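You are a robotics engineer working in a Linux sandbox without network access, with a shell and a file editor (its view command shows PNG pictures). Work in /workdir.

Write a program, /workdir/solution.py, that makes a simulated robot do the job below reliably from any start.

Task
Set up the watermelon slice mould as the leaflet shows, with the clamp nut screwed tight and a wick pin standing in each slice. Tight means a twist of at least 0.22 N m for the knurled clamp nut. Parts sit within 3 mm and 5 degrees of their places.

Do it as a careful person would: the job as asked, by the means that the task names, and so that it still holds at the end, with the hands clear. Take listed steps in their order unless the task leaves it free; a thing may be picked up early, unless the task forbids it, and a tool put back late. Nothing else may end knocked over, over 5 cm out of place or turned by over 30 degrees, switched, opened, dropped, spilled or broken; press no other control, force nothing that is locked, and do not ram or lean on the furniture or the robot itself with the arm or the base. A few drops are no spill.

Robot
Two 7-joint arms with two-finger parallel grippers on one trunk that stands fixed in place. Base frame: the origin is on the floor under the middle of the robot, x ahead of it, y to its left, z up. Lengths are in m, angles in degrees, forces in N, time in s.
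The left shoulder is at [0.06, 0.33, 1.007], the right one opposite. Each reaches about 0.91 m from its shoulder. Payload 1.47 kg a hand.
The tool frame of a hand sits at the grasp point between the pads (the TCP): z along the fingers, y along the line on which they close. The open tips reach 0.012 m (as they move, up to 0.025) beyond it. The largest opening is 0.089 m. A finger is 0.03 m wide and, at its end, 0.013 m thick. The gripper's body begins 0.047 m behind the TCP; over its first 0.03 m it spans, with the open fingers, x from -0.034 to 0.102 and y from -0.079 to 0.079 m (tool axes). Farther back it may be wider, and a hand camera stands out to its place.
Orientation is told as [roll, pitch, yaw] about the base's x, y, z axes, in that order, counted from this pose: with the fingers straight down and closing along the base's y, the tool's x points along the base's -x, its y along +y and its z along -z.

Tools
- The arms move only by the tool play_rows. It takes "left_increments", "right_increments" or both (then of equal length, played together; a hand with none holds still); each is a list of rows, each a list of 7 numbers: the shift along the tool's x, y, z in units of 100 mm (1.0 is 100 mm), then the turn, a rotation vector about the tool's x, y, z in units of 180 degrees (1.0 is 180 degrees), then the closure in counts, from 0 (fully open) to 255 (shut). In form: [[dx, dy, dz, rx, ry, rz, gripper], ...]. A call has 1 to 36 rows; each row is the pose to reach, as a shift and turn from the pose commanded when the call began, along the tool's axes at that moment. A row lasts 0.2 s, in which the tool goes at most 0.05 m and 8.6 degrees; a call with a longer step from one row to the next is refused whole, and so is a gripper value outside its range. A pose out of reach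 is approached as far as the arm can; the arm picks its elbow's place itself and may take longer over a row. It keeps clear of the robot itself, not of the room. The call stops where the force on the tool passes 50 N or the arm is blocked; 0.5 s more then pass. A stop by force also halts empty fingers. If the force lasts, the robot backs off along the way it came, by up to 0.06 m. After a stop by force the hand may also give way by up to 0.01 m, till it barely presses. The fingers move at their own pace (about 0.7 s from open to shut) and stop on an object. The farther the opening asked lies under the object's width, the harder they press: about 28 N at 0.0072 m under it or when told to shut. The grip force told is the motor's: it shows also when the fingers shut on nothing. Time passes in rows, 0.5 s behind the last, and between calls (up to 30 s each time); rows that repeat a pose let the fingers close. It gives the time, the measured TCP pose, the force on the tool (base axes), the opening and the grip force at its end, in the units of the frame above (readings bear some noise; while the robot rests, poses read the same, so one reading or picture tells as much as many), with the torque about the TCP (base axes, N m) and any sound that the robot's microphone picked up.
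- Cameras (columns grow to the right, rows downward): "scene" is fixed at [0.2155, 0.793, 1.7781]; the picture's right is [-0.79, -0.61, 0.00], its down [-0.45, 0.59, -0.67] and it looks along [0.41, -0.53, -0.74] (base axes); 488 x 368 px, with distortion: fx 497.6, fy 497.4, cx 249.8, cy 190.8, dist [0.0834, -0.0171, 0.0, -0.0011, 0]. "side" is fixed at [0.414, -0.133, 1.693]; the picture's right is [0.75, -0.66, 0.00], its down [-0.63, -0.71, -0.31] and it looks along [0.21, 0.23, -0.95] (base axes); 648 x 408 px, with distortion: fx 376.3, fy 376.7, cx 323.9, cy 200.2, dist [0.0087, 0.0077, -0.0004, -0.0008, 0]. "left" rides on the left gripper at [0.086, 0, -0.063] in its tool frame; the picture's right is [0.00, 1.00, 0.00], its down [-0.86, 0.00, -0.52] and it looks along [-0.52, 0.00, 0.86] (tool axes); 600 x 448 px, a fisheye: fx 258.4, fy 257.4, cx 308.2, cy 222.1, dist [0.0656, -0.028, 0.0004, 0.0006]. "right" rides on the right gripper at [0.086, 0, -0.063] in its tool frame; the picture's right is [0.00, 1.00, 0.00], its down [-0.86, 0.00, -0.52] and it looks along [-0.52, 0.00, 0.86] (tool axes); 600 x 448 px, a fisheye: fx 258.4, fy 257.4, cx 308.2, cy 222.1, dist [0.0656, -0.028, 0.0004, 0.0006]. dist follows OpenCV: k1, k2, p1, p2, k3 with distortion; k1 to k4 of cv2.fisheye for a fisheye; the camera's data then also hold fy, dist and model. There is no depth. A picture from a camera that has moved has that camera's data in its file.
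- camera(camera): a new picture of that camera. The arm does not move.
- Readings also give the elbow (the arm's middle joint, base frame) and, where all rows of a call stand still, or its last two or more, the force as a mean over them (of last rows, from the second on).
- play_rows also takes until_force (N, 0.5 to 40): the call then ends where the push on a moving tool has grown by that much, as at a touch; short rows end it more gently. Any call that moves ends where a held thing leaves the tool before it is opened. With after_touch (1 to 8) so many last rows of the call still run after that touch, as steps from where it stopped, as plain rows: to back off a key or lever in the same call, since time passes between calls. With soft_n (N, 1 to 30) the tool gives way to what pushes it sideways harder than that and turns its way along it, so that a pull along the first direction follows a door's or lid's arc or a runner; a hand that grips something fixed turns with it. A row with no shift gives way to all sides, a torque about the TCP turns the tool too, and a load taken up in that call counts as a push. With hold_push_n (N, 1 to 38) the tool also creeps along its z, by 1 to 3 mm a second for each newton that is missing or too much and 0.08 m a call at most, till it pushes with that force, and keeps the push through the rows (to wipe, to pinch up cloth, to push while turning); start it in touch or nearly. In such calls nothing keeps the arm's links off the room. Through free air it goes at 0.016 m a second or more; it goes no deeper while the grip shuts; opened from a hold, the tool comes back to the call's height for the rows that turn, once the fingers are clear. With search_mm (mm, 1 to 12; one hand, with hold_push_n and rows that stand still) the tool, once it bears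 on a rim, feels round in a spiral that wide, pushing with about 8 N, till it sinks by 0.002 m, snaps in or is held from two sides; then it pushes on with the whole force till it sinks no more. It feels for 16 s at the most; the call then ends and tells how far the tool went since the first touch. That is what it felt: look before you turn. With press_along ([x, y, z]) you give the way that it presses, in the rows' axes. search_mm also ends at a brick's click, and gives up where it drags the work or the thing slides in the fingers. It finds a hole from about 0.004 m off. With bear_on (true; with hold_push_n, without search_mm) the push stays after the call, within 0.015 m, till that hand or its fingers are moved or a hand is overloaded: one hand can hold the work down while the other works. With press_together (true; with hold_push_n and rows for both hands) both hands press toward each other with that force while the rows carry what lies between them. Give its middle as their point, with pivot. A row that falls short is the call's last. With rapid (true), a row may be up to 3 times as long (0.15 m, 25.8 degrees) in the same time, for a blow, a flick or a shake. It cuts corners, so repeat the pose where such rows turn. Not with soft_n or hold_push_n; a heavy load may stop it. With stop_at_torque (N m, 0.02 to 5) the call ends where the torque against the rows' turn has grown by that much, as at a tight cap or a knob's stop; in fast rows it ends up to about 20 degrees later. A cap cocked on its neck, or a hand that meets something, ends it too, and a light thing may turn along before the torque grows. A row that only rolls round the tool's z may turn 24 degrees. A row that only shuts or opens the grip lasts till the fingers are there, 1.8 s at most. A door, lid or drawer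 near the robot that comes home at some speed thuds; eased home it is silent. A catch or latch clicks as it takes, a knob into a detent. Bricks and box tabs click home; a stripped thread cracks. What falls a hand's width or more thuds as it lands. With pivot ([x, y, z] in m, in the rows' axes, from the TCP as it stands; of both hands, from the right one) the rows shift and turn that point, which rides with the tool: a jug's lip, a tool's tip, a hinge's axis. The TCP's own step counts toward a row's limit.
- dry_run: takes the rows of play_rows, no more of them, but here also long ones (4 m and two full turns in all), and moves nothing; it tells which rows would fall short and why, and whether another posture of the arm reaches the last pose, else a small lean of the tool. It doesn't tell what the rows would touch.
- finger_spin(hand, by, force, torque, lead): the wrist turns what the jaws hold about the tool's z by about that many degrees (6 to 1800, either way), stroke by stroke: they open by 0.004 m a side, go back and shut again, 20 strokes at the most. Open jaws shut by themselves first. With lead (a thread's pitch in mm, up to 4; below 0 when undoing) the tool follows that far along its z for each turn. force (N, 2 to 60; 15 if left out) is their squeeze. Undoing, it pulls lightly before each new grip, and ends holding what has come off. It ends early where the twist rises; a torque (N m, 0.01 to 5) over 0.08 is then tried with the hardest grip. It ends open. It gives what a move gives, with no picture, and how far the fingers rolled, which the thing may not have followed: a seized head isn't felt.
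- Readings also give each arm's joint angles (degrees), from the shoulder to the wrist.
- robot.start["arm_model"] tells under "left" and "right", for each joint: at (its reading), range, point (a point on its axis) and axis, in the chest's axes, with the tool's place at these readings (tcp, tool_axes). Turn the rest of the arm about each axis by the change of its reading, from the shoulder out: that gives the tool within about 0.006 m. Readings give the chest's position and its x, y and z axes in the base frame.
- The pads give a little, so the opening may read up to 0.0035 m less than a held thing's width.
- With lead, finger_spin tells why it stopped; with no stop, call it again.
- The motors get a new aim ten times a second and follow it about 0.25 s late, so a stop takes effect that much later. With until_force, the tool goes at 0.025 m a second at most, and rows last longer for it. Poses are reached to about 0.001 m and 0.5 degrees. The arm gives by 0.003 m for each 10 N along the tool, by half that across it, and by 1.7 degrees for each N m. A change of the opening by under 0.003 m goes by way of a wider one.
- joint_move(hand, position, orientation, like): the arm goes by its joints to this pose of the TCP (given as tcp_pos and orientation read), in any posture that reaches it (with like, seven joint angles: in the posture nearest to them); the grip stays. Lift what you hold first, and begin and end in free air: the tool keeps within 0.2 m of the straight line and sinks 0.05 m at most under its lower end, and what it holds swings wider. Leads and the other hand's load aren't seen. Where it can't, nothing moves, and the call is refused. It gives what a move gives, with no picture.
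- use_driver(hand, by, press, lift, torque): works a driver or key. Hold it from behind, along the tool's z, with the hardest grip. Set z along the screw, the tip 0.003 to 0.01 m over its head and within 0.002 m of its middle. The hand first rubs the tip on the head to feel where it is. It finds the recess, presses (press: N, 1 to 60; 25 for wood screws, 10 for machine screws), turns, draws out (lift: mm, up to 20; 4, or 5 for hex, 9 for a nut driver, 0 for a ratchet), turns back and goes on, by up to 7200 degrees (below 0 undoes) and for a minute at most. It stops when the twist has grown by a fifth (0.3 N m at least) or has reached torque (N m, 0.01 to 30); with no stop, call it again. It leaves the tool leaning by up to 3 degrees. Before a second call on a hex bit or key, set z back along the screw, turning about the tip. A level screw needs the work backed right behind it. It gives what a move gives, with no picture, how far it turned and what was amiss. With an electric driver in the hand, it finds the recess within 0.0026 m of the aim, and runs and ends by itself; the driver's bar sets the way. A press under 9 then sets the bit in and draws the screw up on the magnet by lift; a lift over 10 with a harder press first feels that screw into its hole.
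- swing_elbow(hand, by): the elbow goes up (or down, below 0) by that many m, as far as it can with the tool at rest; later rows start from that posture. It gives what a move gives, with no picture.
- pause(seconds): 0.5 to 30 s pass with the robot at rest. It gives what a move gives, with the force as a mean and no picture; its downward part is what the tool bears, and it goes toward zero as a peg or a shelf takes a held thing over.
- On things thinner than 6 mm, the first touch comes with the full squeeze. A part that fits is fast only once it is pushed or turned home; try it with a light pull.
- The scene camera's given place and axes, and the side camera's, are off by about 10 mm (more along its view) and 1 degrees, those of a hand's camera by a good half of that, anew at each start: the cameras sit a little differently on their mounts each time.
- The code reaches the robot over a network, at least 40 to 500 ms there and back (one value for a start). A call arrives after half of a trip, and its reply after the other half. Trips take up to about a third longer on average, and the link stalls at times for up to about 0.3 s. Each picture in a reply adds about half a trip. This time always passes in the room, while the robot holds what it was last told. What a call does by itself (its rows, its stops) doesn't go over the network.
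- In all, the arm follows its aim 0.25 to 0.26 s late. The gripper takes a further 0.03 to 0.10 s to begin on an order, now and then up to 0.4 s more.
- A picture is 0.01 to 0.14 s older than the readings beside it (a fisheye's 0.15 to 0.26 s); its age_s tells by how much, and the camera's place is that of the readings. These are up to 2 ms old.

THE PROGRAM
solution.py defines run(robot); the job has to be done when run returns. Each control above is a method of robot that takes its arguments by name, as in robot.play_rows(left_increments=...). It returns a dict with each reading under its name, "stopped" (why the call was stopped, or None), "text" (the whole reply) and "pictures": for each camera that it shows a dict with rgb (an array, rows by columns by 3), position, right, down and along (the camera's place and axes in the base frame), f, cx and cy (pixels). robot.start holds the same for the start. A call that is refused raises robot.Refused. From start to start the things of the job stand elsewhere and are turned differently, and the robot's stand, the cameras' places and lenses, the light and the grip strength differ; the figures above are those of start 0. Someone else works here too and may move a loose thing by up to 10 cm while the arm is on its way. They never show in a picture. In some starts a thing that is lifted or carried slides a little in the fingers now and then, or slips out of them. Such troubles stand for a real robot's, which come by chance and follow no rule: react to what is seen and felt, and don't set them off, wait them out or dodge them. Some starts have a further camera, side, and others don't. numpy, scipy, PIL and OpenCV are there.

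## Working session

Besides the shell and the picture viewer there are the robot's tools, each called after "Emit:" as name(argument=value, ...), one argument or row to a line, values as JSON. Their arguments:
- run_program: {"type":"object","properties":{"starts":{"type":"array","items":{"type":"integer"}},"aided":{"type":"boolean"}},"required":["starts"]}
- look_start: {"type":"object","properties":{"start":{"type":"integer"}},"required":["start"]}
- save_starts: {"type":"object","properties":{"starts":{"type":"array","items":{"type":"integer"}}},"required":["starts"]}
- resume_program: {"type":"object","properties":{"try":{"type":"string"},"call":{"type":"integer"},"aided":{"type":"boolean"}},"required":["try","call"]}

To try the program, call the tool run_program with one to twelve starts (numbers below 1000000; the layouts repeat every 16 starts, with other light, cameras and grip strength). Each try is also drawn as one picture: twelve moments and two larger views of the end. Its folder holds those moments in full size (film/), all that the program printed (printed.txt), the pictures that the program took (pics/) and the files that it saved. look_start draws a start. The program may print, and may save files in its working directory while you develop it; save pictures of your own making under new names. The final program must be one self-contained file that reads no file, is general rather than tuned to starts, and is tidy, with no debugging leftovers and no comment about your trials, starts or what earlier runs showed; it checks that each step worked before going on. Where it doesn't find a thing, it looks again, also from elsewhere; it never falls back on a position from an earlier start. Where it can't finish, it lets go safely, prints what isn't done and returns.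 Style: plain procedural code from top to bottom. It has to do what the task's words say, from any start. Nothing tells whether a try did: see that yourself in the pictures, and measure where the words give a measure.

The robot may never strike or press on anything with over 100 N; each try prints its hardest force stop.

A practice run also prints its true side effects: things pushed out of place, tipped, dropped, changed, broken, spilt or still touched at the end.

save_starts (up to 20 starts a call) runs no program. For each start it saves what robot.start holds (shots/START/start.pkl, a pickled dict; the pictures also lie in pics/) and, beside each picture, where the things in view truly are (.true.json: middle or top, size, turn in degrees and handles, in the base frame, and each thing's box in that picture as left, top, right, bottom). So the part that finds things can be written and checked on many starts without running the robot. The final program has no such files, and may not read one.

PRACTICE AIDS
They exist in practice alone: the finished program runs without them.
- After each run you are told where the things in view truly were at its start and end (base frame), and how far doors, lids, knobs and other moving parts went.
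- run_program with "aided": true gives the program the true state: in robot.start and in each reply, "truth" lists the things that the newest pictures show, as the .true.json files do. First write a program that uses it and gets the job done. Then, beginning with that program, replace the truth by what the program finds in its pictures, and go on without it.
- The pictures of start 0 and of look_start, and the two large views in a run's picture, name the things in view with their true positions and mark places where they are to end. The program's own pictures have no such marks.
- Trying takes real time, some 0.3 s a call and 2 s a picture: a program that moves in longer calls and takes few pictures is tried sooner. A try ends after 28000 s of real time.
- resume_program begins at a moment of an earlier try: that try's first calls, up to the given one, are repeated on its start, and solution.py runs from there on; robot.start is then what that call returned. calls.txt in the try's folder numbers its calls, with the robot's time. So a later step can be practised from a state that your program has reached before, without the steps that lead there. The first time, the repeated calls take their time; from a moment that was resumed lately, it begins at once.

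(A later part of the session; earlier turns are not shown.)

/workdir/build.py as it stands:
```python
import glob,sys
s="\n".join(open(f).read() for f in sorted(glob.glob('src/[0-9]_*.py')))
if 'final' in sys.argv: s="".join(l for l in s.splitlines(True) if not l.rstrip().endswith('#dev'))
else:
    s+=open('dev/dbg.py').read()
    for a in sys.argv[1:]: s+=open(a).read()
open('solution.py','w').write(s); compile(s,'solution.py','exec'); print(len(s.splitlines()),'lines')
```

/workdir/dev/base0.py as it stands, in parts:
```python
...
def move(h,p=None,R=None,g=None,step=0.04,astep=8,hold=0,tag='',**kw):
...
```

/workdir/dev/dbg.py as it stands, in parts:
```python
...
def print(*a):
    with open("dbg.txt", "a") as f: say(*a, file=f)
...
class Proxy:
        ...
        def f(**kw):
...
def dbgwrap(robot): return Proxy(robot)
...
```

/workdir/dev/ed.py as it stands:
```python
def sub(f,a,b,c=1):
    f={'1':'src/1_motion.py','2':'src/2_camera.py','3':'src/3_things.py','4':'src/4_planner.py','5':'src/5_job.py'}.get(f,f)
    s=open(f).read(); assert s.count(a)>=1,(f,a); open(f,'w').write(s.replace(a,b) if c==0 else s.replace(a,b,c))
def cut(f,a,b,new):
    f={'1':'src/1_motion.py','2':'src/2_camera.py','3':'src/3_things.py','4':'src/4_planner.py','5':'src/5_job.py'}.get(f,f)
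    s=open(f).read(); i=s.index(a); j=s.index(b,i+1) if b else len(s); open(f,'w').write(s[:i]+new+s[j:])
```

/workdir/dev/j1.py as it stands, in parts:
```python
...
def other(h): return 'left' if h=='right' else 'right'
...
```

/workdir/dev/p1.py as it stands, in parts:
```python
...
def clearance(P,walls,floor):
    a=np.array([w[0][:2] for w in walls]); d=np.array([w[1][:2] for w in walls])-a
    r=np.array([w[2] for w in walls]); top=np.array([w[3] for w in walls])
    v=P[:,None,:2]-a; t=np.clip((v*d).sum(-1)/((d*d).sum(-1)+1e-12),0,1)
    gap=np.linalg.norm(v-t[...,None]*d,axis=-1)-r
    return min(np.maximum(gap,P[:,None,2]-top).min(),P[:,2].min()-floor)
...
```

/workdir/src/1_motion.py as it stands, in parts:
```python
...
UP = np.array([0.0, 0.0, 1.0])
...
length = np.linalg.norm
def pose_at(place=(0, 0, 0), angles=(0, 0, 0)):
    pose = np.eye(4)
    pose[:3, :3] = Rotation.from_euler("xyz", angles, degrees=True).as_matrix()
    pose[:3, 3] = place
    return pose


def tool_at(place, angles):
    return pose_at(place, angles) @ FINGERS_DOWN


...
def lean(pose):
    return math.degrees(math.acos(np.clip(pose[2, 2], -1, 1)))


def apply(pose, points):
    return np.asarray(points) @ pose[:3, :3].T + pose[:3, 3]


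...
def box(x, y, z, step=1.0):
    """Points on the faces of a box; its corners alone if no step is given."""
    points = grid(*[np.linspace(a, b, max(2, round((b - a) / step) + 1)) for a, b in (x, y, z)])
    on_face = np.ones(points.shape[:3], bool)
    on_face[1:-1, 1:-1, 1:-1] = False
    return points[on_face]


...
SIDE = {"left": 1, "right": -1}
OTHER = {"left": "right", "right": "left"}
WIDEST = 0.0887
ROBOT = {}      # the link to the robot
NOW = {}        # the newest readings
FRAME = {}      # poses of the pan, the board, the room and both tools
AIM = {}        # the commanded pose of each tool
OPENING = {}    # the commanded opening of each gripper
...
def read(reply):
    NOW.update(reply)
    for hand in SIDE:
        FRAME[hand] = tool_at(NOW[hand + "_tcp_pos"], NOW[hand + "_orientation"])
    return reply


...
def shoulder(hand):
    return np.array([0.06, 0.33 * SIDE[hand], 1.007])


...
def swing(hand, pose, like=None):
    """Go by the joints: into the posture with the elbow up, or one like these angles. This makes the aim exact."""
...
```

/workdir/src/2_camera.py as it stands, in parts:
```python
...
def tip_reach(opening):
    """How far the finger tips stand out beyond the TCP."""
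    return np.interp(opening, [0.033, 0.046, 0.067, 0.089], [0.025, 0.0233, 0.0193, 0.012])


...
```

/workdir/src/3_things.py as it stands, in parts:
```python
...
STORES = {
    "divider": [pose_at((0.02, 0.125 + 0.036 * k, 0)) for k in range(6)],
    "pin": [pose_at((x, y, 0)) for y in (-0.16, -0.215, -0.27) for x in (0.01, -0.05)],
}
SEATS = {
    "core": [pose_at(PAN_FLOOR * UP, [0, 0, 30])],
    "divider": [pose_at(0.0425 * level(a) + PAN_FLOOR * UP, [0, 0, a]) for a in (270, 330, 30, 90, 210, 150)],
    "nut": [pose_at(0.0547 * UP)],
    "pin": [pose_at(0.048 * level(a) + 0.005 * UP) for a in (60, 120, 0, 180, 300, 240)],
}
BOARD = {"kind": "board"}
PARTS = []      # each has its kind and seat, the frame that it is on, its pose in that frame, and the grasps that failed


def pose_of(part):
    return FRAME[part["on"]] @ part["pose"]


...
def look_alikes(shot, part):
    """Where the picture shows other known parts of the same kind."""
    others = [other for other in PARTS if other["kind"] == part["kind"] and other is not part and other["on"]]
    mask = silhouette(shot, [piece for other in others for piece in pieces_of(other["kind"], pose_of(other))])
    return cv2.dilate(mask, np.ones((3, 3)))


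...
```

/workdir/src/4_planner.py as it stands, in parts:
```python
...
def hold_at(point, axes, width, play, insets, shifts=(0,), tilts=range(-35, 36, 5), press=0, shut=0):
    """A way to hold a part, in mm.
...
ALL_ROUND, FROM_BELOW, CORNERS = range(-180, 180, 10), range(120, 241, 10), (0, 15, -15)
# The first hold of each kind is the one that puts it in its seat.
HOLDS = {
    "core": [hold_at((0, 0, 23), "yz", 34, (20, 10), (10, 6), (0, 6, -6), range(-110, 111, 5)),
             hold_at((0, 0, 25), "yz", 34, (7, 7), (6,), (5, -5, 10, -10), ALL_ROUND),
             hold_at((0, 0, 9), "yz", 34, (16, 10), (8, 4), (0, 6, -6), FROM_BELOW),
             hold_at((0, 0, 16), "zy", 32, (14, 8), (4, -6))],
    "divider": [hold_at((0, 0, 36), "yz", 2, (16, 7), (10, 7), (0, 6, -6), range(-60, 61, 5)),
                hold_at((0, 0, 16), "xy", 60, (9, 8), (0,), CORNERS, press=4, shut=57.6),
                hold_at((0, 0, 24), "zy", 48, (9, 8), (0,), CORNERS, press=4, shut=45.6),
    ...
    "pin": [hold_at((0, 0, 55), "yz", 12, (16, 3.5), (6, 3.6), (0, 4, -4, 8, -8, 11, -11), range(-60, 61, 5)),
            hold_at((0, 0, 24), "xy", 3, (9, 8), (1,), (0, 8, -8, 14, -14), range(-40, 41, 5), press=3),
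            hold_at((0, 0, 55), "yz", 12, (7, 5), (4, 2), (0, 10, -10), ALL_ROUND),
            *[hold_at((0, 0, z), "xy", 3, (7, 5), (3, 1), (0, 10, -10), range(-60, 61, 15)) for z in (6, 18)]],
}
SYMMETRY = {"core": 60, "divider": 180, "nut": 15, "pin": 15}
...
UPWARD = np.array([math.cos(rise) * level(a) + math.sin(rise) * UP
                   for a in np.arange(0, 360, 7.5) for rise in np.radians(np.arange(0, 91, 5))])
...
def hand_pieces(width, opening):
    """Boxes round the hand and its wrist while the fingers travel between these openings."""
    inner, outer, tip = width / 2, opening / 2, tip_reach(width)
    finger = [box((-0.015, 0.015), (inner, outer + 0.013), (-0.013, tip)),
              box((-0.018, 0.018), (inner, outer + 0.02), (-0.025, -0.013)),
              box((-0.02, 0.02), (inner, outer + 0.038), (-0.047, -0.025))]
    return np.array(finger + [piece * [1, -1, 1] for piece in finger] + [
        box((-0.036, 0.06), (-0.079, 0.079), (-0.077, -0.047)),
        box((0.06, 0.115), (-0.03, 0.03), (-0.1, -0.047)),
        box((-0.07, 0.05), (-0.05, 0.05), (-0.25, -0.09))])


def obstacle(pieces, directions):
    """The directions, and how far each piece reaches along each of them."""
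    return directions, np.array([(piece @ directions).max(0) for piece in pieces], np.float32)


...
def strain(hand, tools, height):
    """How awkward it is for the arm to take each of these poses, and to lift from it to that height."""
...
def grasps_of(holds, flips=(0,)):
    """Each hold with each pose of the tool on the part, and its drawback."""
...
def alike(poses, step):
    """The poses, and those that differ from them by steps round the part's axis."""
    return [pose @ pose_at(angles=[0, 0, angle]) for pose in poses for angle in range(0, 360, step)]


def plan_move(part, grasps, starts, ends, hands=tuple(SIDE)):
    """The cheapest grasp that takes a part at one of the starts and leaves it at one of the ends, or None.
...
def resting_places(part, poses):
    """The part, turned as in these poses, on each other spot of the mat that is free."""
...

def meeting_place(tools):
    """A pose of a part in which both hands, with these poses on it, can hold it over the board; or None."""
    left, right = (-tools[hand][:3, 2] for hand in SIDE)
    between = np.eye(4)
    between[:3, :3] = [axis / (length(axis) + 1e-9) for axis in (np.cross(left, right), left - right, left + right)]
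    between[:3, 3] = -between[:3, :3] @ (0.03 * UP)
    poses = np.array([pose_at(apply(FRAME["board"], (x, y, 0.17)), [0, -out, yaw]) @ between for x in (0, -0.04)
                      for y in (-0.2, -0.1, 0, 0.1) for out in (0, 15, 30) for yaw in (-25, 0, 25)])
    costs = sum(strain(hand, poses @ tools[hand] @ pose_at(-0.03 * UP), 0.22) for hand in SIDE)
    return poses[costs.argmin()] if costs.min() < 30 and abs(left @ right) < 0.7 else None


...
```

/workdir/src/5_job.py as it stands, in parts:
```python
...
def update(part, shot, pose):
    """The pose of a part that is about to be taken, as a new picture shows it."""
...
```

View /workdir/v/g.png

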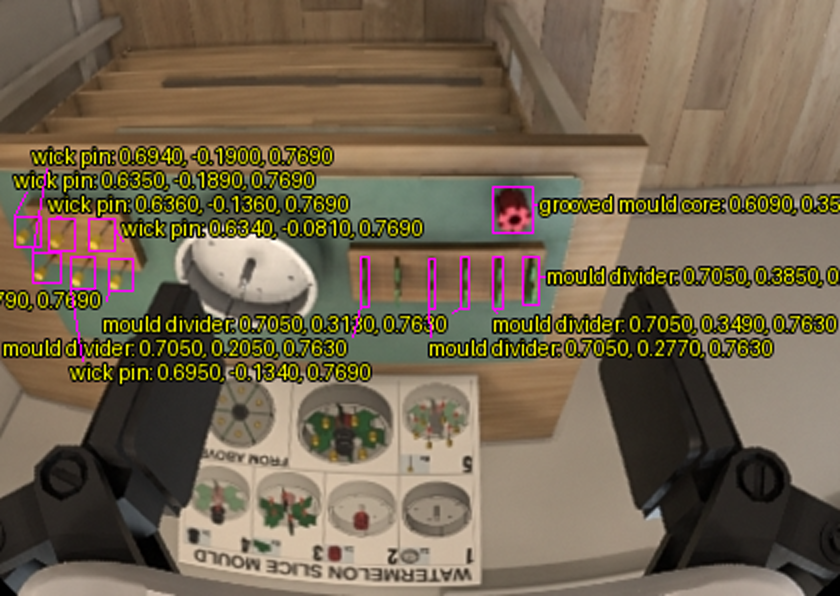

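```bash
cd /workdir; cat > dev/x6.py <<'E'

def run0(robot):
    robot = dbgwrap(robot)
    ROBOT["link"], FRAME["room"] = robot, np.eye(4)
    read(robot.start); hand="left"
    for h in SIDE: AIM[h], OPENING[h] = FRAME[h], WIDEST
    swing(hand, tool_at([0.5,0.3,0.85],[0,0,180])); move(hand,opening=0)
    for yaw in (180,90,135,160,110):
        x=0.5; move(hand,tool_at([x,0.3,0.80],[0,0,yaw])); out=[]
        for d in (2,6,15,25,33,38,43,48,54,60):
            z=0.730+0.025-d/1000
            move(hand,tool_at([x,0.3,z],[0,0,yaw]))
            if x==0.5:
                move(hand,tool_at([0.58,0.3,z],[0,0,yaw]),step=0.005,until_force=3); x=FRAME[hand][0,3]-0.008
                move(hand,tool_at([x,0.3,z],[0,0,yaw]))
            hit=move(hand,tool_at([x+0.014,0.3,z],[0,0,yaw]),step=0.001,until_force=2.5)
            out.append("%d:%.1f(%.1f,z%.1f)"%(d,FRAME[hand][0,3]*1000,NOW[hand+"_contact_force"][0],(FRAME[hand][2,3]-z)*1000)); x=FRAME[hand][0,3]-0.009
            move(hand,tool_at([x,0.3,z],[0,0,yaw]))
        print("PROBE",yaw,*out)
        move(hand,tool_at([0.5,0.3,z],[0,0,yaw]))
E
python3 build.py dev/x6.py
```

```text
1669 lines
```

Emit:
run_program(
  starts=[0],
  aided=true,
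)

```text
start 0: the program ran to its end; ended at 146 s after 83 calls; force stops 0; side effects: none; picture: runs/030_start0/film.png
truly, at the start (base frame, m): grooved mould core middle [0.609, 0.356, 0.755], turned 53.0 degrees; mould divider middle [0.705, 0.385, 0.763], turned 0.0 degrees; mould divider middle [0.705, 0.349, 0.763], turned 0.0 degrees; mould divider middle [0.705, 0.313, 0.763], turned 0.0 degrees; mould divider middle [0.705, 0.277, 0.763], turned 0.0 degrees; mould divider middle [0.705, 0.241, 0.763], turned 0.0 degrees; mould divider middle [0.705, 0.205, 0.763], turned 0.0 degrees; wick pin middle [0.634, -0.081, 0.769], turned 0.0 degrees; wick pin middle [0.636, -0.136, 0.769], turned 0.0 degrees; wick pin middle [0.635, -0.189, 0.769], turned 0.0 degrees; wick pin middle [0.695, -0.079, 0.769], turned 0.0 degrees; wick pin middle [0.695, -0.134, 0.769], turned 0.0 degrees; wick pin middle [0.694, -0.19, 0.769], turned 0.0 degrees; knurled clamp nut middle [0.842, -0.103, 0.758], turned 138.0 degrees
truly, at the end (base frame, m): grooved mould core middle [0.609, 0.356, 0.755], turned 53.0 degrees; mould divider middle [0.705, 0.385, 0.763], turned 0.0 degrees; mould divider middle [0.705, 0.349, 0.763], turned 0.0 degrees; mould divider middle [0.705, 0.313, 0.763], turned 0.0 degrees; mould divider middle [0.705, 0.277, 0.763], turned 0.0 degrees; mould divider middle [0.705, 0.241, 0.763], turned 0.0 degrees; mould divider middle [0.705, 0.205, 0.763], turned 0.0 degrees; wick pin middle [0.634, -0.081, 0.769], turned 0.0 degrees; wick pin middle [0.636, -0.136, 0.769], turned 0.0 degrees; wick pin middle [0.635, -0.189, 0.769], turned 0.0 degrees; wick pin middle [0.694, -0.079, 0.769], turned 0.0 degrees; wick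 pin middle [0.695, -0.134, 0.769], turned 0.0 degrees; wick pin middle [0.694, -0.19, 0.769], turned 0.0 degrees; knurled clamp nut middle [0.842, -0.103, 0.758], turned 138.0 degrees; slice mould pan middle [0.685, 0.08, 0.768], turned -90.0 degrees; mould board middle [0.735, 0.08, 0.743], turned -90.0 degrees
```

```bash
cd /workdir; grep -v "## call" runs/030_start0/dbg.txt | cut -c1-400; grep "## call" runs/030_start0/dbg.txt | cut -c1-200| head -5
```

```text
PROBE 180 2:534.9(0.0,z0.1) 6:535.0(-1.3,z-0.3) 15:535.1(-0.4,z-0.3) 25:535.1(-0.7,z-0.3) 33:535.0(0.1,z-0.5) 38:534.8(0.0,z-0.2) 43:534.8(-0.6,z-0.4) 48:534.9(-1.2,z-0.5) 54:535.0(-0.4,z-0.2) 60:534.9(-1.0,z0.2)
PROBE 90 2:540.7(0.5,z0.7) 6:538.4(-0.7,z0.2) 15:538.3(0.2,z-0.1) 25:535.3(0.1,z-0.4) 33:534.9(-0.9,z0.2) 38:526.1(-1.2,z1.4) 43:519.5(-0.1,z6.2) 48:511.1(0.0,z6.3) 54:510.2(-0.3,z5.7) 60:509.2(-0.9,z5.6)
!! CRASH Traceback (most recent call last):
  File "solution.py", line 1647, in run
    else: run0(robot)
          ~~~~^^^^^^^
  File "solution.py", line 1661, in run0
    move(hand,tool_at([x,0.3,z],[0,0,yaw]))
    ~~~~^^^^^^^^^^^^^^^^^^^^^^^^^^^^^^^^^^^
  File "solution.py", line 217, in move
    raise Setback(reply["stopped"] or f"the {hand} hand fell short")
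<run_path>.Setback: the left hand fell short
```

```bash
cd /workdir; cat > dev/x6.py <<'E'

def run0(robot):
    robot = dbgwrap(robot)
    ROBOT["link"], FRAME["room"] = robot, np.eye(4)
    read(robot.start); hand="left"
    for h in SIDE: AIM[h], OPENING[h] = FRAME[h], WIDEST
    swing(hand, tool_at([0.45,0.3,0.85],[0,0,180]))
    for yaw,w in ((90,0),(90,0.018),(90,0.04),(90,0.069),(135,0),(160,0),(200,0)):
        x=0.45; swing(hand,tool_at([x,0.3,0.80],[0,0,yaw])); move(hand,opening=w); out=[]
        for d in (60,50,44,40,37,35,32,27,21,12,3):
            z=0.730+tip_reach(w)-d/1000
            move(hand,tool_at([x,0.3,z],[0,0,yaw]))
            hit=move(hand,tool_at([x+(0.07 if x==0.45 else 0.034),0.3,z],[0,0,yaw]),step=0.002,until_force=2)
            out.append("%.0f:%.1f"%((0.730+tip_reach(w)-FRAME[hand][2,3])*1000,550-FRAME[hand][0,3]*1000-w*500)); x=FRAME[hand][0,3]-0.004
            move(hand,tool_at([x,0.3,z],[0,0,yaw]))
        print("PROBE",yaw,w,*out)
        move(hand,tool_at([0.45,0.3,0.8],[0,0,yaw]))
E
python3 build.py dev/x6.py
```

```text
1666 lines
```

Emit:
run_program(
  starts=[0],
  aided=true,
)

```text
start 0: the program ran to its end; ended at 397 s after 253 calls; force stops 0; side effects: none; picture: runs/031_start0/film.png
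truly, at the start (base frame, m): grooved mould core middle [0.609, 0.356, 0.755], turned 53.0 degrees; mould divider middle [0.705, 0.385, 0.763], turned 0.0 degrees; mould divider middle [0.705, 0.349, 0.763], turned 0.0 degrees; mould divider middle [0.705, 0.313, 0.763], turned 0.0 degrees; mould divider middle [0.705, 0.277, 0.763], turned 0.0 degrees; mould divider middle [0.705, 0.241, 0.763], turned 0.0 degrees; mould divider middle [0.705, 0.205, 0.763], turned 0.0 degrees; wick pin middle [0.634, -0.081, 0.769], turned 0.0 degrees; wick pin middle [0.636, -0.136, 0.769], turned 0.0 degrees; wick pin middle [0.635, -0.189, 0.769], turned 0.0 degrees; wick pin middle [0.695, -0.079, 0.769], turned 0.0 degrees; wick pin middle [0.695, -0.134, 0.769], turned 0.0 degrees; wick pin middle [0.694, -0.19, 0.769], turned 0.0 degrees; knurled clamp nut middle [0.842, -0.103, 0.758], turned 138.0 degrees
truly, at the end (base frame, m): grooved mould core middle [0.614, 0.359, 0.755], turned 56.0 degrees; mould divider middle [0.705, 0.385, 0.763], turned 0.0 degrees; mould divider middle [0.705, 0.349, 0.763], turned 0.0 degrees; mould divider middle [0.705, 0.313, 0.763], turned 0.0 degrees; mould divider middle [0.705, 0.277, 0.763], turned 0.0 degrees; mould divider middle [0.705, 0.241, 0.763], turned 0.0 degrees; mould divider middle [0.705, 0.205, 0.763], turned 0.0 degrees; wick pin middle [0.634, -0.081, 0.769], turned 0.0 degrees; wick pin middle [0.636, -0.136, 0.769], turned 0.0 degrees; wick pin middle [0.635, -0.189, 0.769], turned 0.0 degrees; wick pin middle [0.695, -0.079, 0.769], turned 0.0 degrees; wick pin middle [0.695, -0.134, 0.769], turned 0.0 degrees; wick pin middle [0.694, -0.19, 0.769], turned 0.0 degrees; knurled clamp nut middle [0.842,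 -0.103, 0.758], turned 138.0 degrees; slice mould pan middle [0.685, 0.08, 0.768], turned -90.0 degrees; mould board middle [0.735, 0.08, 0.743], turned -90.0 degrees
```

```bash
cd /workdir; grep -v "## call" runs/031_start0/dbg.txt | cut -c1-400; grep "## call" runs/031_start0/dbg.txt | cut -c1-200| head -5
```

```text
PROBE 90 0 60:42.2 50:40.6 43:39.6 40:38.7 36:35.3 35:15.5 31:15.0 27:14.5 21:14.4 12:11.8 3:11.1
PROBE 90 0.018 60:40.5 50:40.3 44:40.2 40:36.4 38:16.4 35:16.3 32:15.9 27:15.6 20:15.1 12:12.5 3:12.1
PROBE 90 0.04 60:39.8 50:40.1 44:17.4 40:16.1 37:16.4 35:16.1 32:15.9 27:15.5 21:15.2 12:12.6 3:12.4
PROBE 90 0.069 60:37.7 50:23.5 44:18.0 40:16.7 37:16.5 35:16.4 32:15.9 27:15.8 21:15.1 12:12.4 4:12.3
PROBE 135 0 60:31.5 49:30.5 44:29.6 40:28.8 37:25.9 35:19.0 32:18.8 27:18.6 21:19.0 12:18.9 3:18.1
PROBE 160 0 60:30.4 50:18.0 44:18.0 40:17.7 37:17.9 36:17.9 32:17.9 27:17.9 21:17.9 12:17.9 1:16.2
PROBE 200 0 59:40.3 49:18.0 44:17.9 40:17.9 37:17.9 35:17.9 33:18.0 27:18.1 22:18.0 12:17.9 2:17.5
```

```bash
cd /workdir; cp -r src src_bak4; for d in runs/029_*; do grep stroke $d/dbg.txt | awk '{s+=$2} END{printf "%d ", s}'; done; echo; grep -h shine runs/02[89]_*/dbg.txt | awk '{printf "%.3f ", $2}'; echo; cat dev/p2.py | head -30; python3 - <<'E'
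exec(open('dev/ed.py').read())
# ---- finger model
cut('4','''    finger = [box((-0.015, 0.015), (inner, outer + 0.013), (-0.013, tip)),''','''    return np.array(finger''','''    finger = [box((-0.015, 0.015), (inner, outer + 0.0128), (tip - 0.039, tip)),
              box((-0.011, 0.011), (inner, outer + 0.0167), (-0.035, tip - 0.017)),
              box((-0.018, 0.018), (inner, outer + 0.02), (-0.047, -0.033)),
              box((-0.005, 0.005), (inner, outer + 0.041), (-0.047, -0.01 - 0.25 * width))]
''')
sub('4','''# The first hold of each kind is the one that puts it in its seat.''','''# The first two holds of each kind are those that put it in its socket.''')
sub('4','''                hold_at((0, 0, 16), "xy", 60,''','''                hold_at((0, 0, 40), "yz", 2, (8, 7), (7,), (0, 6, -6), range(-60, 61, 10)),
                hold_at((0, 0, 16), "xy", 60,''')
sub('4','''            hold_at((0, 0, 24), "xy", 3, (9, 8), (1,), (0, 8, -8, 14, -14), range(-40, 41, 5), press=3),
            hold_at((0, 0, 55), "yz", 12, (7, 5), (4, 2), (0, 10, -10), ALL_ROUND),
''','''            hold_at((0, 0, 55), "yz", 12, (7, 5), (4, 2), (0, 5, -5, 10, -10), ALL_ROUND),
            hold_at((0, 0, 24), "xy", 3, (9, 8), (1,), (0, 8, -8, 14, -14), range(-40, 41, 5), press=3),
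''')
cut('4','def meeting_place',None,'''def meeting_place(tools, start):
    """A pose of a part in which both hands, with these poses on it, can hold it; or None. Best not over the pan."""
    left, right = (-tools[hand][:3, 2] for hand in SIDE)
    between = np.eye(4)
    between[:3, :3] = [axis / (length(axis) + 1e-9) for axis in (np.cross(left, right), left - right, left + right)]
    between[:3, 3] = -between[:3, :3] @ (0.03 * UP)
    poses = np.array([pose_at(apply(FRAME["board"], (x, y, 0.15)), [0, -out, yaw]) @ between for x in (0.02, -0.04)
                      for y in (-0.17, 0, 0.17) for out in (0, 15, 30) for yaw in (-50, -25, 0, 25, 50)])
    costs = sum(strain(hand, poses @ tools[hand] @ pose_at(-0.03 * UP), 0.2) for hand in SIDE)
    aside = (poses[:, 1, 3] - FRAME["pan"][1, 3]) * np.sign(start[1, 3] - FRAME["pan"][1, 3]) > 0.1
    return poses[(costs - 10 * aside).argmin()] if costs.min() < 30 and abs(left @ right) < 0.7 else None


def plan_hand_over(part, grasps, starts, sockets):
    """One hand lifts a part and holds it out, so that the other can take it by its top."""
    for giver in sorted(SIDE, key=lambda hand: length(starts[0][:3, 3] - shoulder(hand))):
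        taking = plan_move(part, grasps_of(HOLDS[part["kind"]][:1]), None, sockets, [OTHER[giver]])
        if taking is None:
            continue
        tools = [turn @ taking["grasp"] for turn in alike([np.eye(4)], 180)]
        taker = obstacle([apply(tool, piece) for tool in tools
                          for piece in hand_pieces(taking["hold"]["width"], taking["hold"]["coming"])],
                         np.r_[UPWARD, -UPWARD][::3].T)
        options = [(hold, grasp, cost) for hold, grasp, cost in grasps
                   if clearance(taker, apply(grasp, hand_pieces(hold["width"], hold["going"]))) > 0.003]
        while giving := plan_move(part, options, starts, None, [giver]):
            for turn, tool in zip(alike([np.eye(4)], 180), tools):
                meeting = meeting_place({giver: giving["grasp"], OTHER[giver]: tool}, starts[0])
                if meeting is not None:
                    return dict(giving, then=dict(taking, grasp=tool, start=meeting, end=taking["end"] @ turn))
            options = [option for option in options if length(option[1] - giving["grasp"]) > 0.4]
    return None


def choose_plan(part, frame):
    """Straight into its socket on that frame; else by way of the other hand or of the mat; else just up and away."""
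    kind, pose = part["kind"], pose_of(part)
    starts = alike([pose], SYMMETRY[kind] if kind == "divider" or lean(pose) < 1 else 15)
    usual, every = grasps_of(HOLDS[kind][:2]), grasps_of(HOLDS[kind], (0, 180))
    if frame in part["sockets"] and (kind != "core" or lean(pose) < 1):
        sockets = alike([FRAME[frame] @ part["sockets"][frame]], SYMMETRY[kind])
        plan = plan_move(part, usual, starts, sockets) or kind in STORES and plan_hand_over(part, every, starts, sockets)
        if plan:
            plan.get("then", plan)["into"] = frame
            return plan
    lying = [pose_at(angles=[0, 90, yaw]) @ pose_at(angles=[0, 0, 90]) for yaw in (135, 180, 225)]
    return (kind not in STORES and plan_move(part, usual, starts, alike(resting_places(part, [np.eye(4)]), 30))
            or plan_move(part, every, starts, alike(resting_places(part, lying), 180 if kind == "divider" else 30))
            or plan_move(part, every, starts, None))
''')
# ---- things
sub('3','''PARTS = []      # each has its kind and seat, the frame that it is on, its pose in that frame, and the grasps that failed
''','''PARTS = []      # each has its kind, its sockets, the frame that it is on, its pose there, and the grasps that failed


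def list_parts():
    """The parts in the order of the leaflet. Dividers and pins stand in racks; the core and the nut lie anywhere."""
    for kind, seats in SEATS.items():
        for seat, store in zip(seats, STORES.get(kind, [None])):
            part = dict(kind=kind, sockets={"pan": seat}, on=None, pose=np.eye(4), failed=[], tumbled=False)
            if store is not None:
                part.update(sockets={"pan": seat, "board": store}, on="board", pose=store)
            yield part


def parts_of(kind):
    return [part for part in PARTS if part["kind"] == kind]


def seated(kind):
    return [part for part in parts_of(kind) if part["on"] == "pan"]
''')
sub('3','''    others = [other for other in PARTS if other["kind"] == part["kind"] and other is not part and other["on"]]''',
'''    others = [other for other in parts_of(part["kind"]) if other is not part and other["on"]]''')
E
```

```text
2133 2149 2136 2137 2135 2136 2135 2135 2138 2135 2134 2137 
0.124 0.162 0.159 0.152 0.177 0.136 0.228 0.100 0.238 0.222 0.159 0.088 0.082 0.180 0.159 0.159 0.161 0.077 0.151 0.107 0.144 0.076 0.082 0.180 0.226 
exec(open('dev/o2.py').read())
LOG=[0]
src=open('dev/dbg.py').read(); exec(src[src.index('def dbgplan'):src.index('def dbgtrouble')])
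LAY={0:((0.685,0.08),(0.609,0.356),(0.842,-0.103)),1:((0.635,0.03),(0.64,0.418),(0.539,-0.13)),2:((0.685,-0.02),(0.673,0.364),(0.853,0.194)),3:((0.635,0.08),(0.551,0.327),(0.808,0.281)),4:((0.635,0.08),(0.722,0.264),(0.836,0.206)),5:((0.635,0.03),(0.798,0.27),(0.561,0.151)),6:((0.635,0.03),(0.799,0.214),(0.733,0.254)),7:((0.635,0.08),(0.582,0.354),(0.731,-0.192)),8:((0.635,0.08),(0.721,0.256),(0.777,-0.167)),9:((0.635,0.08),(0.556,0.34),(0.70,-0.223)),10:((0.635,-0.07),(0.753,-0.024),(0.54,-0.319)),11:((0.735,0.08),(0.677,0.305),(0.859,0.178)),12:((0.635,0.08),(0.778,-0.062),(0.535,-0.186)),13:((0.635,0.13),(0.578,0.256),(0.784,-0.084)),14:((0.635,0.13),(0.725,0.426),(0.695,-0.138)),15:((0.685,0.13),(0.807,-0.064),(0.686,-0.192))}
def scene(k,done=0):
    pan,core,nut=LAY[k]; FRAME.update(pan=pose_at([*pan,0.739]),board=pose_at([*pan,0.739]),room=np.eye(4))
    PARTS[:] = [dict(kind=kind, seat=seat, failed=[], on="board" if kind in STORES else "room", pose=STORES[kind][i] if kind in STORES else pose_at([*(core if kind=='core' else nut),0.739],[0,0,17])) for kind in SEATS for i, seat in enumerate(SEATS[kind])]
    for p in PARTS[:done]: seat_it(p)
def seat_it(p): p.update(on='pan',pose=p['seat'] if p['kind']!='nut' else pose_at(0.047*UP))
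```

```bash
cd /workdir; wc -l src/*.py; cat src/1_motion.py
```

```text
  278 src/1_motion.py
  238 src/2_camera.py
  342 src/3_things.py
  228 src/4_planner.py
  507 src/5_job.py
 1593 total
"""Set up the watermelon slice mould: core, six dividers, clamp nut, six wick pins.

The hand cameras are calibrated on the rim of the pan. Each part is found by fitting
its outline, taken with a grasp that keeps the hand clear of everything else, and
felt into its place. A part that is moved, slides or falls is found and taken again.

Lengths are in m, angles in degrees. A pose is a 4 x 4 matrix; that of a part has its
origin in the middle of the part's foot, with z pointing to its top.
"""
import functools
import itertools
import math

import cv2
import numpy as np
from scipy import ndimage
from scipy.optimize import least_squares, minimize
from scipy.spatial.transform import Rotation


class Setback(Exception):
    """A step has not worked."""


# ---------------------------------------------------------------- poses

UP = np.array([0.0, 0.0, 1.0])
FINGERS_DOWN = np.diag([-1.0, 1.0, -1.0, 1.0])
inverse = np.linalg.inv
length = np.linalg.norm


def pose_at(place=(0, 0, 0), angles=(0, 0, 0)):
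    pose = np.eye(4)
    pose[:3, :3] = Rotation.from_euler("xyz", angles, degrees=True).as_matrix()
    pose[:3, 3] = place
    return pose


def tool_at(place, angles):
    return pose_at(place, angles) @ FINGERS_DOWN


def level(angle):
    """The level unit vector with this heading."""
    return np.array([math.cos(math.radians(angle)), math.sin(math.radians(angle)), 0.0])


def heading(vector):
    return math.degrees(math.atan2(vector[1], vector[0]))


def lean(pose):
    return math.degrees(math.acos(np.clip(pose[2, 2], -1, 1)))


def apply(pose, points):
    return np.asarray(points) @ pose[:3, :3].T + pose[:3, 3]


def shifted(pose, by):
    pose = pose.copy()
    pose[:3, 3] += by
    return pose


def turned(pose, vector, about):
    """The pose turned by a rotation vector (degrees) about a point."""
    turn = np.eye(4)
    turn[:3, :3] = Rotation.from_rotvec(np.radians(vector)).as_matrix()
    turn[:3, 3] = about - turn[:3, :3] @ about
    return turn @ pose


def grid(*axes):
    return np.stack(np.meshgrid(*axes, indexing="ij"), -1)


def box(x, y, z, step=1.0):
    """Points on the faces of a box; its corners alone if no step is given."""
    points = grid(*[np.linspace(a, b, max(2, round((b - a) / step) + 1)) for a, b in (x, y, z)])
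    on_face = np.ones(points.shape[:3], bool)
    on_face[1:-1, 1:-1, 1:-1] = False
    return points[on_face]


def cylinder(radius, low, high):
    return np.array([radius * level(a) + z * UP for z in (low, high) for a in range(0, 360, 15)])


# ---------------------------------------------------------------- the arms

SIDE = {"left": 1, "right": -1}
OTHER = {"left": "right", "right": "left"}
WIDEST = 0.0887
ROBOT = {}      # the link to the robot
NOW = {}        # the newest readings
FRAME = {}      # poses of the pan, the board, the room and both tools
AIM = {}        # the commanded pose of each tool
OPENING = {}    # the commanded opening of each gripper
ADRIFT = set()  # hands whose commanded pose is known only roughly, after a stop


def read(reply):
    NOW.update(reply)
    for hand in SIDE:
        FRAME[hand] = tool_at(NOW[hand + "_tcp_pos"], NOW[hand + "_orientation"])
    return reply


def call(control, **arguments):
    robot = ROBOT["link"]
    try:
        return read(getattr(robot, control)(**arguments))
    except robot.Refused as refusal:
        raise Setback(f"{control} was refused: {refusal}") from None


def shoulder(hand):
    return np.array([0.06, 0.33 * SIDE[hand], 1.007])


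def bearing(hand, place):
    return heading(place - shoulder(hand))


def angles_of(pose):
    """Roll, pitch and yaw of a tool."""
    return np.array([heading([-pose[2, 2], pose[2, 1]]), heading([math.hypot(*pose[:2, 0]), pose[2, 0]]),
                     heading(-pose[:, 0])])


def arm_posture(hand, poses):
    """With the elbow up: the span from shoulder to wrist (straight at 0.649 m) and the three angles of the wrist."""
    def unit(vectors):
        return vectors / length(vectors, axis=-1, keepdims=True)

    def dot(a, b):
        return (a * b).sum(-1, keepdims=True)

    x, y, z, place = np.moveaxis(poses[..., :3, :], -1, 0)
    flange = place - 0.2468 * z - shoulder(hand)
    crank = -unit(flange * [1, 1, 0])
    for _ in range(3):
        wrist = flange + 0.076 * crank
        span, out = length(wrist, axis=-1, keepdims=True), unit(wrist * [1, 1, 0])
        slope = np.arcsin(wrist[..., 2:] / span) - np.arccos(np.minimum(1, (0.0347 + span ** 2) / (0.7024 * span)))
        forearm = np.cos(slope - 0.2225) * out + np.sin(slope - 0.2225) * UP
        crank = unit(dot(forearm, z) * z - forearm)
    sideways = np.cross(UP, out)
    angles = (np.arctan2(dot(z, sideways), dot(z, np.cross(sideways, forearm))), np.arccos(dot(forearm, z)),
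              np.arctan2(dot(crank, y), -dot(crank, x)))
    return span[..., 0], *(np.degrees(angle[..., 0]) for angle in angles)


def stretch(hand, pose):
    return arm_posture(hand, pose)[0]


def within_reach(hand, pose, about, limit):
    """The pose, leaning out about a point as far as the reach of the arm demands."""
    while stretch(hand, pose) > limit and pose[2, 2] < -0.5:
        pose = turned(pose, -0.5 * level(bearing(hand, about) + 90), about)
    return pose


def drawn_in(hand, pose):
    """The pose, shifted toward the shoulder as far as the reach of the arm demands."""
    return shifted(pose, -max(0, stretch(hand, pose) - 0.645) * level(bearing(hand, pose[:3, 3])))


def steps_between(hand, start, end, step):
    """Poses one row apart, turning the way round that keeps the wrist off its end stop."""
    first, way, options = angles_of(start), (end - start)[:3, 3], []
    for round_about in (-360, 0, 360):
        turn = angles_of(end) - first + [0, 0, round_about]
        count = max(1, math.ceil(max(length(way) / step, np.abs(turn).sum() / 8.4) - 1e-6))
        options.append([tool_at(start[:3, 3] + k / count * way, first + k / count * turn) for k in range(1, count + 1)])
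    poses = min(options, key=lambda poses: (np.abs(arm_posture(hand, np.array(poses))[3]).max() > 170, len(poses)))
    return [drawn_in(hand, pose) for pose in poses[:-1]] + [end]


def row_to(hand, pose):
    change = inverse(AIM[hand]) @ pose
    turn = Rotation.from_matrix(change[:3, :3]).as_rotvec() / math.pi
    return [float(v) for v in (*change[:3, 3] * 10, *turn, 255 * (1 - OPENING[hand] / WIDEST))]


def lose_aim():
    for hand in SIDE:
        AIM[hand] = FRAME[hand]
        ADRIFT.add(hand)


def move(hand, *way, opening=None, step=0.04, rest=0, **stops):
    """Go through these poses. Tells whether one of the stops asked for ended the move."""
    if opening is not None:
        OPENING[hand] = opening
    poses = [AIM[hand]]
    for pose in way:
        poses += steps_between(hand, poses[-1], pose, step)
    poses = poses[1 if way else 0:] + poses[-1:] * rest
    while poses:
        rows = [row_to(hand, pose) for pose in poses[:36]]
        rows = list(itertools.takewhile(lambda row: length(row[3:6]) < 0.94, rows))
        reply = call("play_rows", **{hand + "_increments": rows}, **stops)
        end, poses = poses[len(rows) - 1], poses[len(rows):]
        if reply["stopped"] and "on the row" in reply["stopped"]:
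            line = end[:3, 3] - AIM[hand][:3, 3]
            share = (FRAME[hand] - AIM[hand])[:3, 3] @ line / max(line @ line, 1e-12)
            AIM[hand] = shifted(AIM[hand], share * line)
            return True
        if reply["stopped"] or length((FRAME[hand] - end)[:3, 3]) > 0.02:
            lose_aim()
            if stops and "asked" in (reply["stopped"] or ""):
                return True
            raise Setback(reply["stopped"] or f"the {hand} hand fell short")
        AIM[hand] = end
    return False


def swing(hand, pose, like=None):
    """Go by the joints: into the posture with the elbow up, or one like these angles. This makes the aim exact."""
    _, twist, bend, spin = (float(value) for value in arm_posture(hand, pose))
    elbow_up = [-SIDE[hand] * bearing(hand, pose[:3, 3]), 35, 0, 85, -SIDE[hand] * twist, bend, -SIDE[hand] * spin]
    reply = call("joint_move", hand=hand, position=pose[:3, 3].tolist(), orientation=angles_of(pose).tolist(),
                 like=like or elbow_up)
    if reply["stopped"]:
        lose_aim()
        raise Setback(reply["stopped"])
    AIM[hand] = pose
    ADRIFT.discard(hand)


def raised(pose, height):
    """The pose lifted, if need be, to this height over the board."""
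    return shifted(pose, max(0, FRAME["pan"][2, 3] + height - pose[2, 3]) * UP)


def lift_elbow(hand):
    """Bring back an elbow that has drifted sideways, toward the wall or the other arm."""
    sideways = level(bearing(hand, apply(FRAME[hand], -0.2468 * UP)) + 90)
    if abs((NOW[hand + "_elbow"] - shoulder(hand)) @ sideways) > 0.05 or abs(NOW[hand + "_joint angles"][2]) > 35:
        call("swing_elbow", hand=hand, by=0.2)
        dbg("  elbow", NOW[hand + "_joint angles"], ((FRAME[hand] - AIM[hand])[:3, 3] * 1000).round(1))  #dev


def parking_pose(hand):
    return tool_at([0.47, FRAME["pan"][1, 3] + 0.36 * SIDE[hand], FRAME["pan"][2, 3] + 0.24], [0, 0, 180])


def go(hand, pose, opening=None, height=0.13, rest=2):
    """Up, across and down, clear of everything on the board."""
    way = [drawn_in(hand, raised(AIM[hand], height)), drawn_in(hand, raised(pose, height)), pose]
    if hand in ADRIFT or opening is not None and way[0][2, 3] > AIM[hand][2, 3]:
        move(hand, way.pop(0))
    lift_elbow(hand)
    if hand in ADRIFT:
        try:
            swing(hand, AIM[hand])
        except Setback:
            swing(hand, parking_pose(hand))
    move(hand, *way, opening=opening, rest=rest)
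    if rest and length((FRAME[hand] - pose)[:3, 3]) > 0.0035:
        dbghand("off aim", hand)  #dev
        swing(hand, pose, list(NOW[hand + "_joint angles"]))


def park(hand):
    if length((AIM[hand] - parking_pose(hand))[:3, 3]) > 0.02:
        go(hand, parking_pose(hand), rest=0)


def travel(hand, pose, opening=None):
    park(OTHER[hand])
    go(hand, pose, opening)
```

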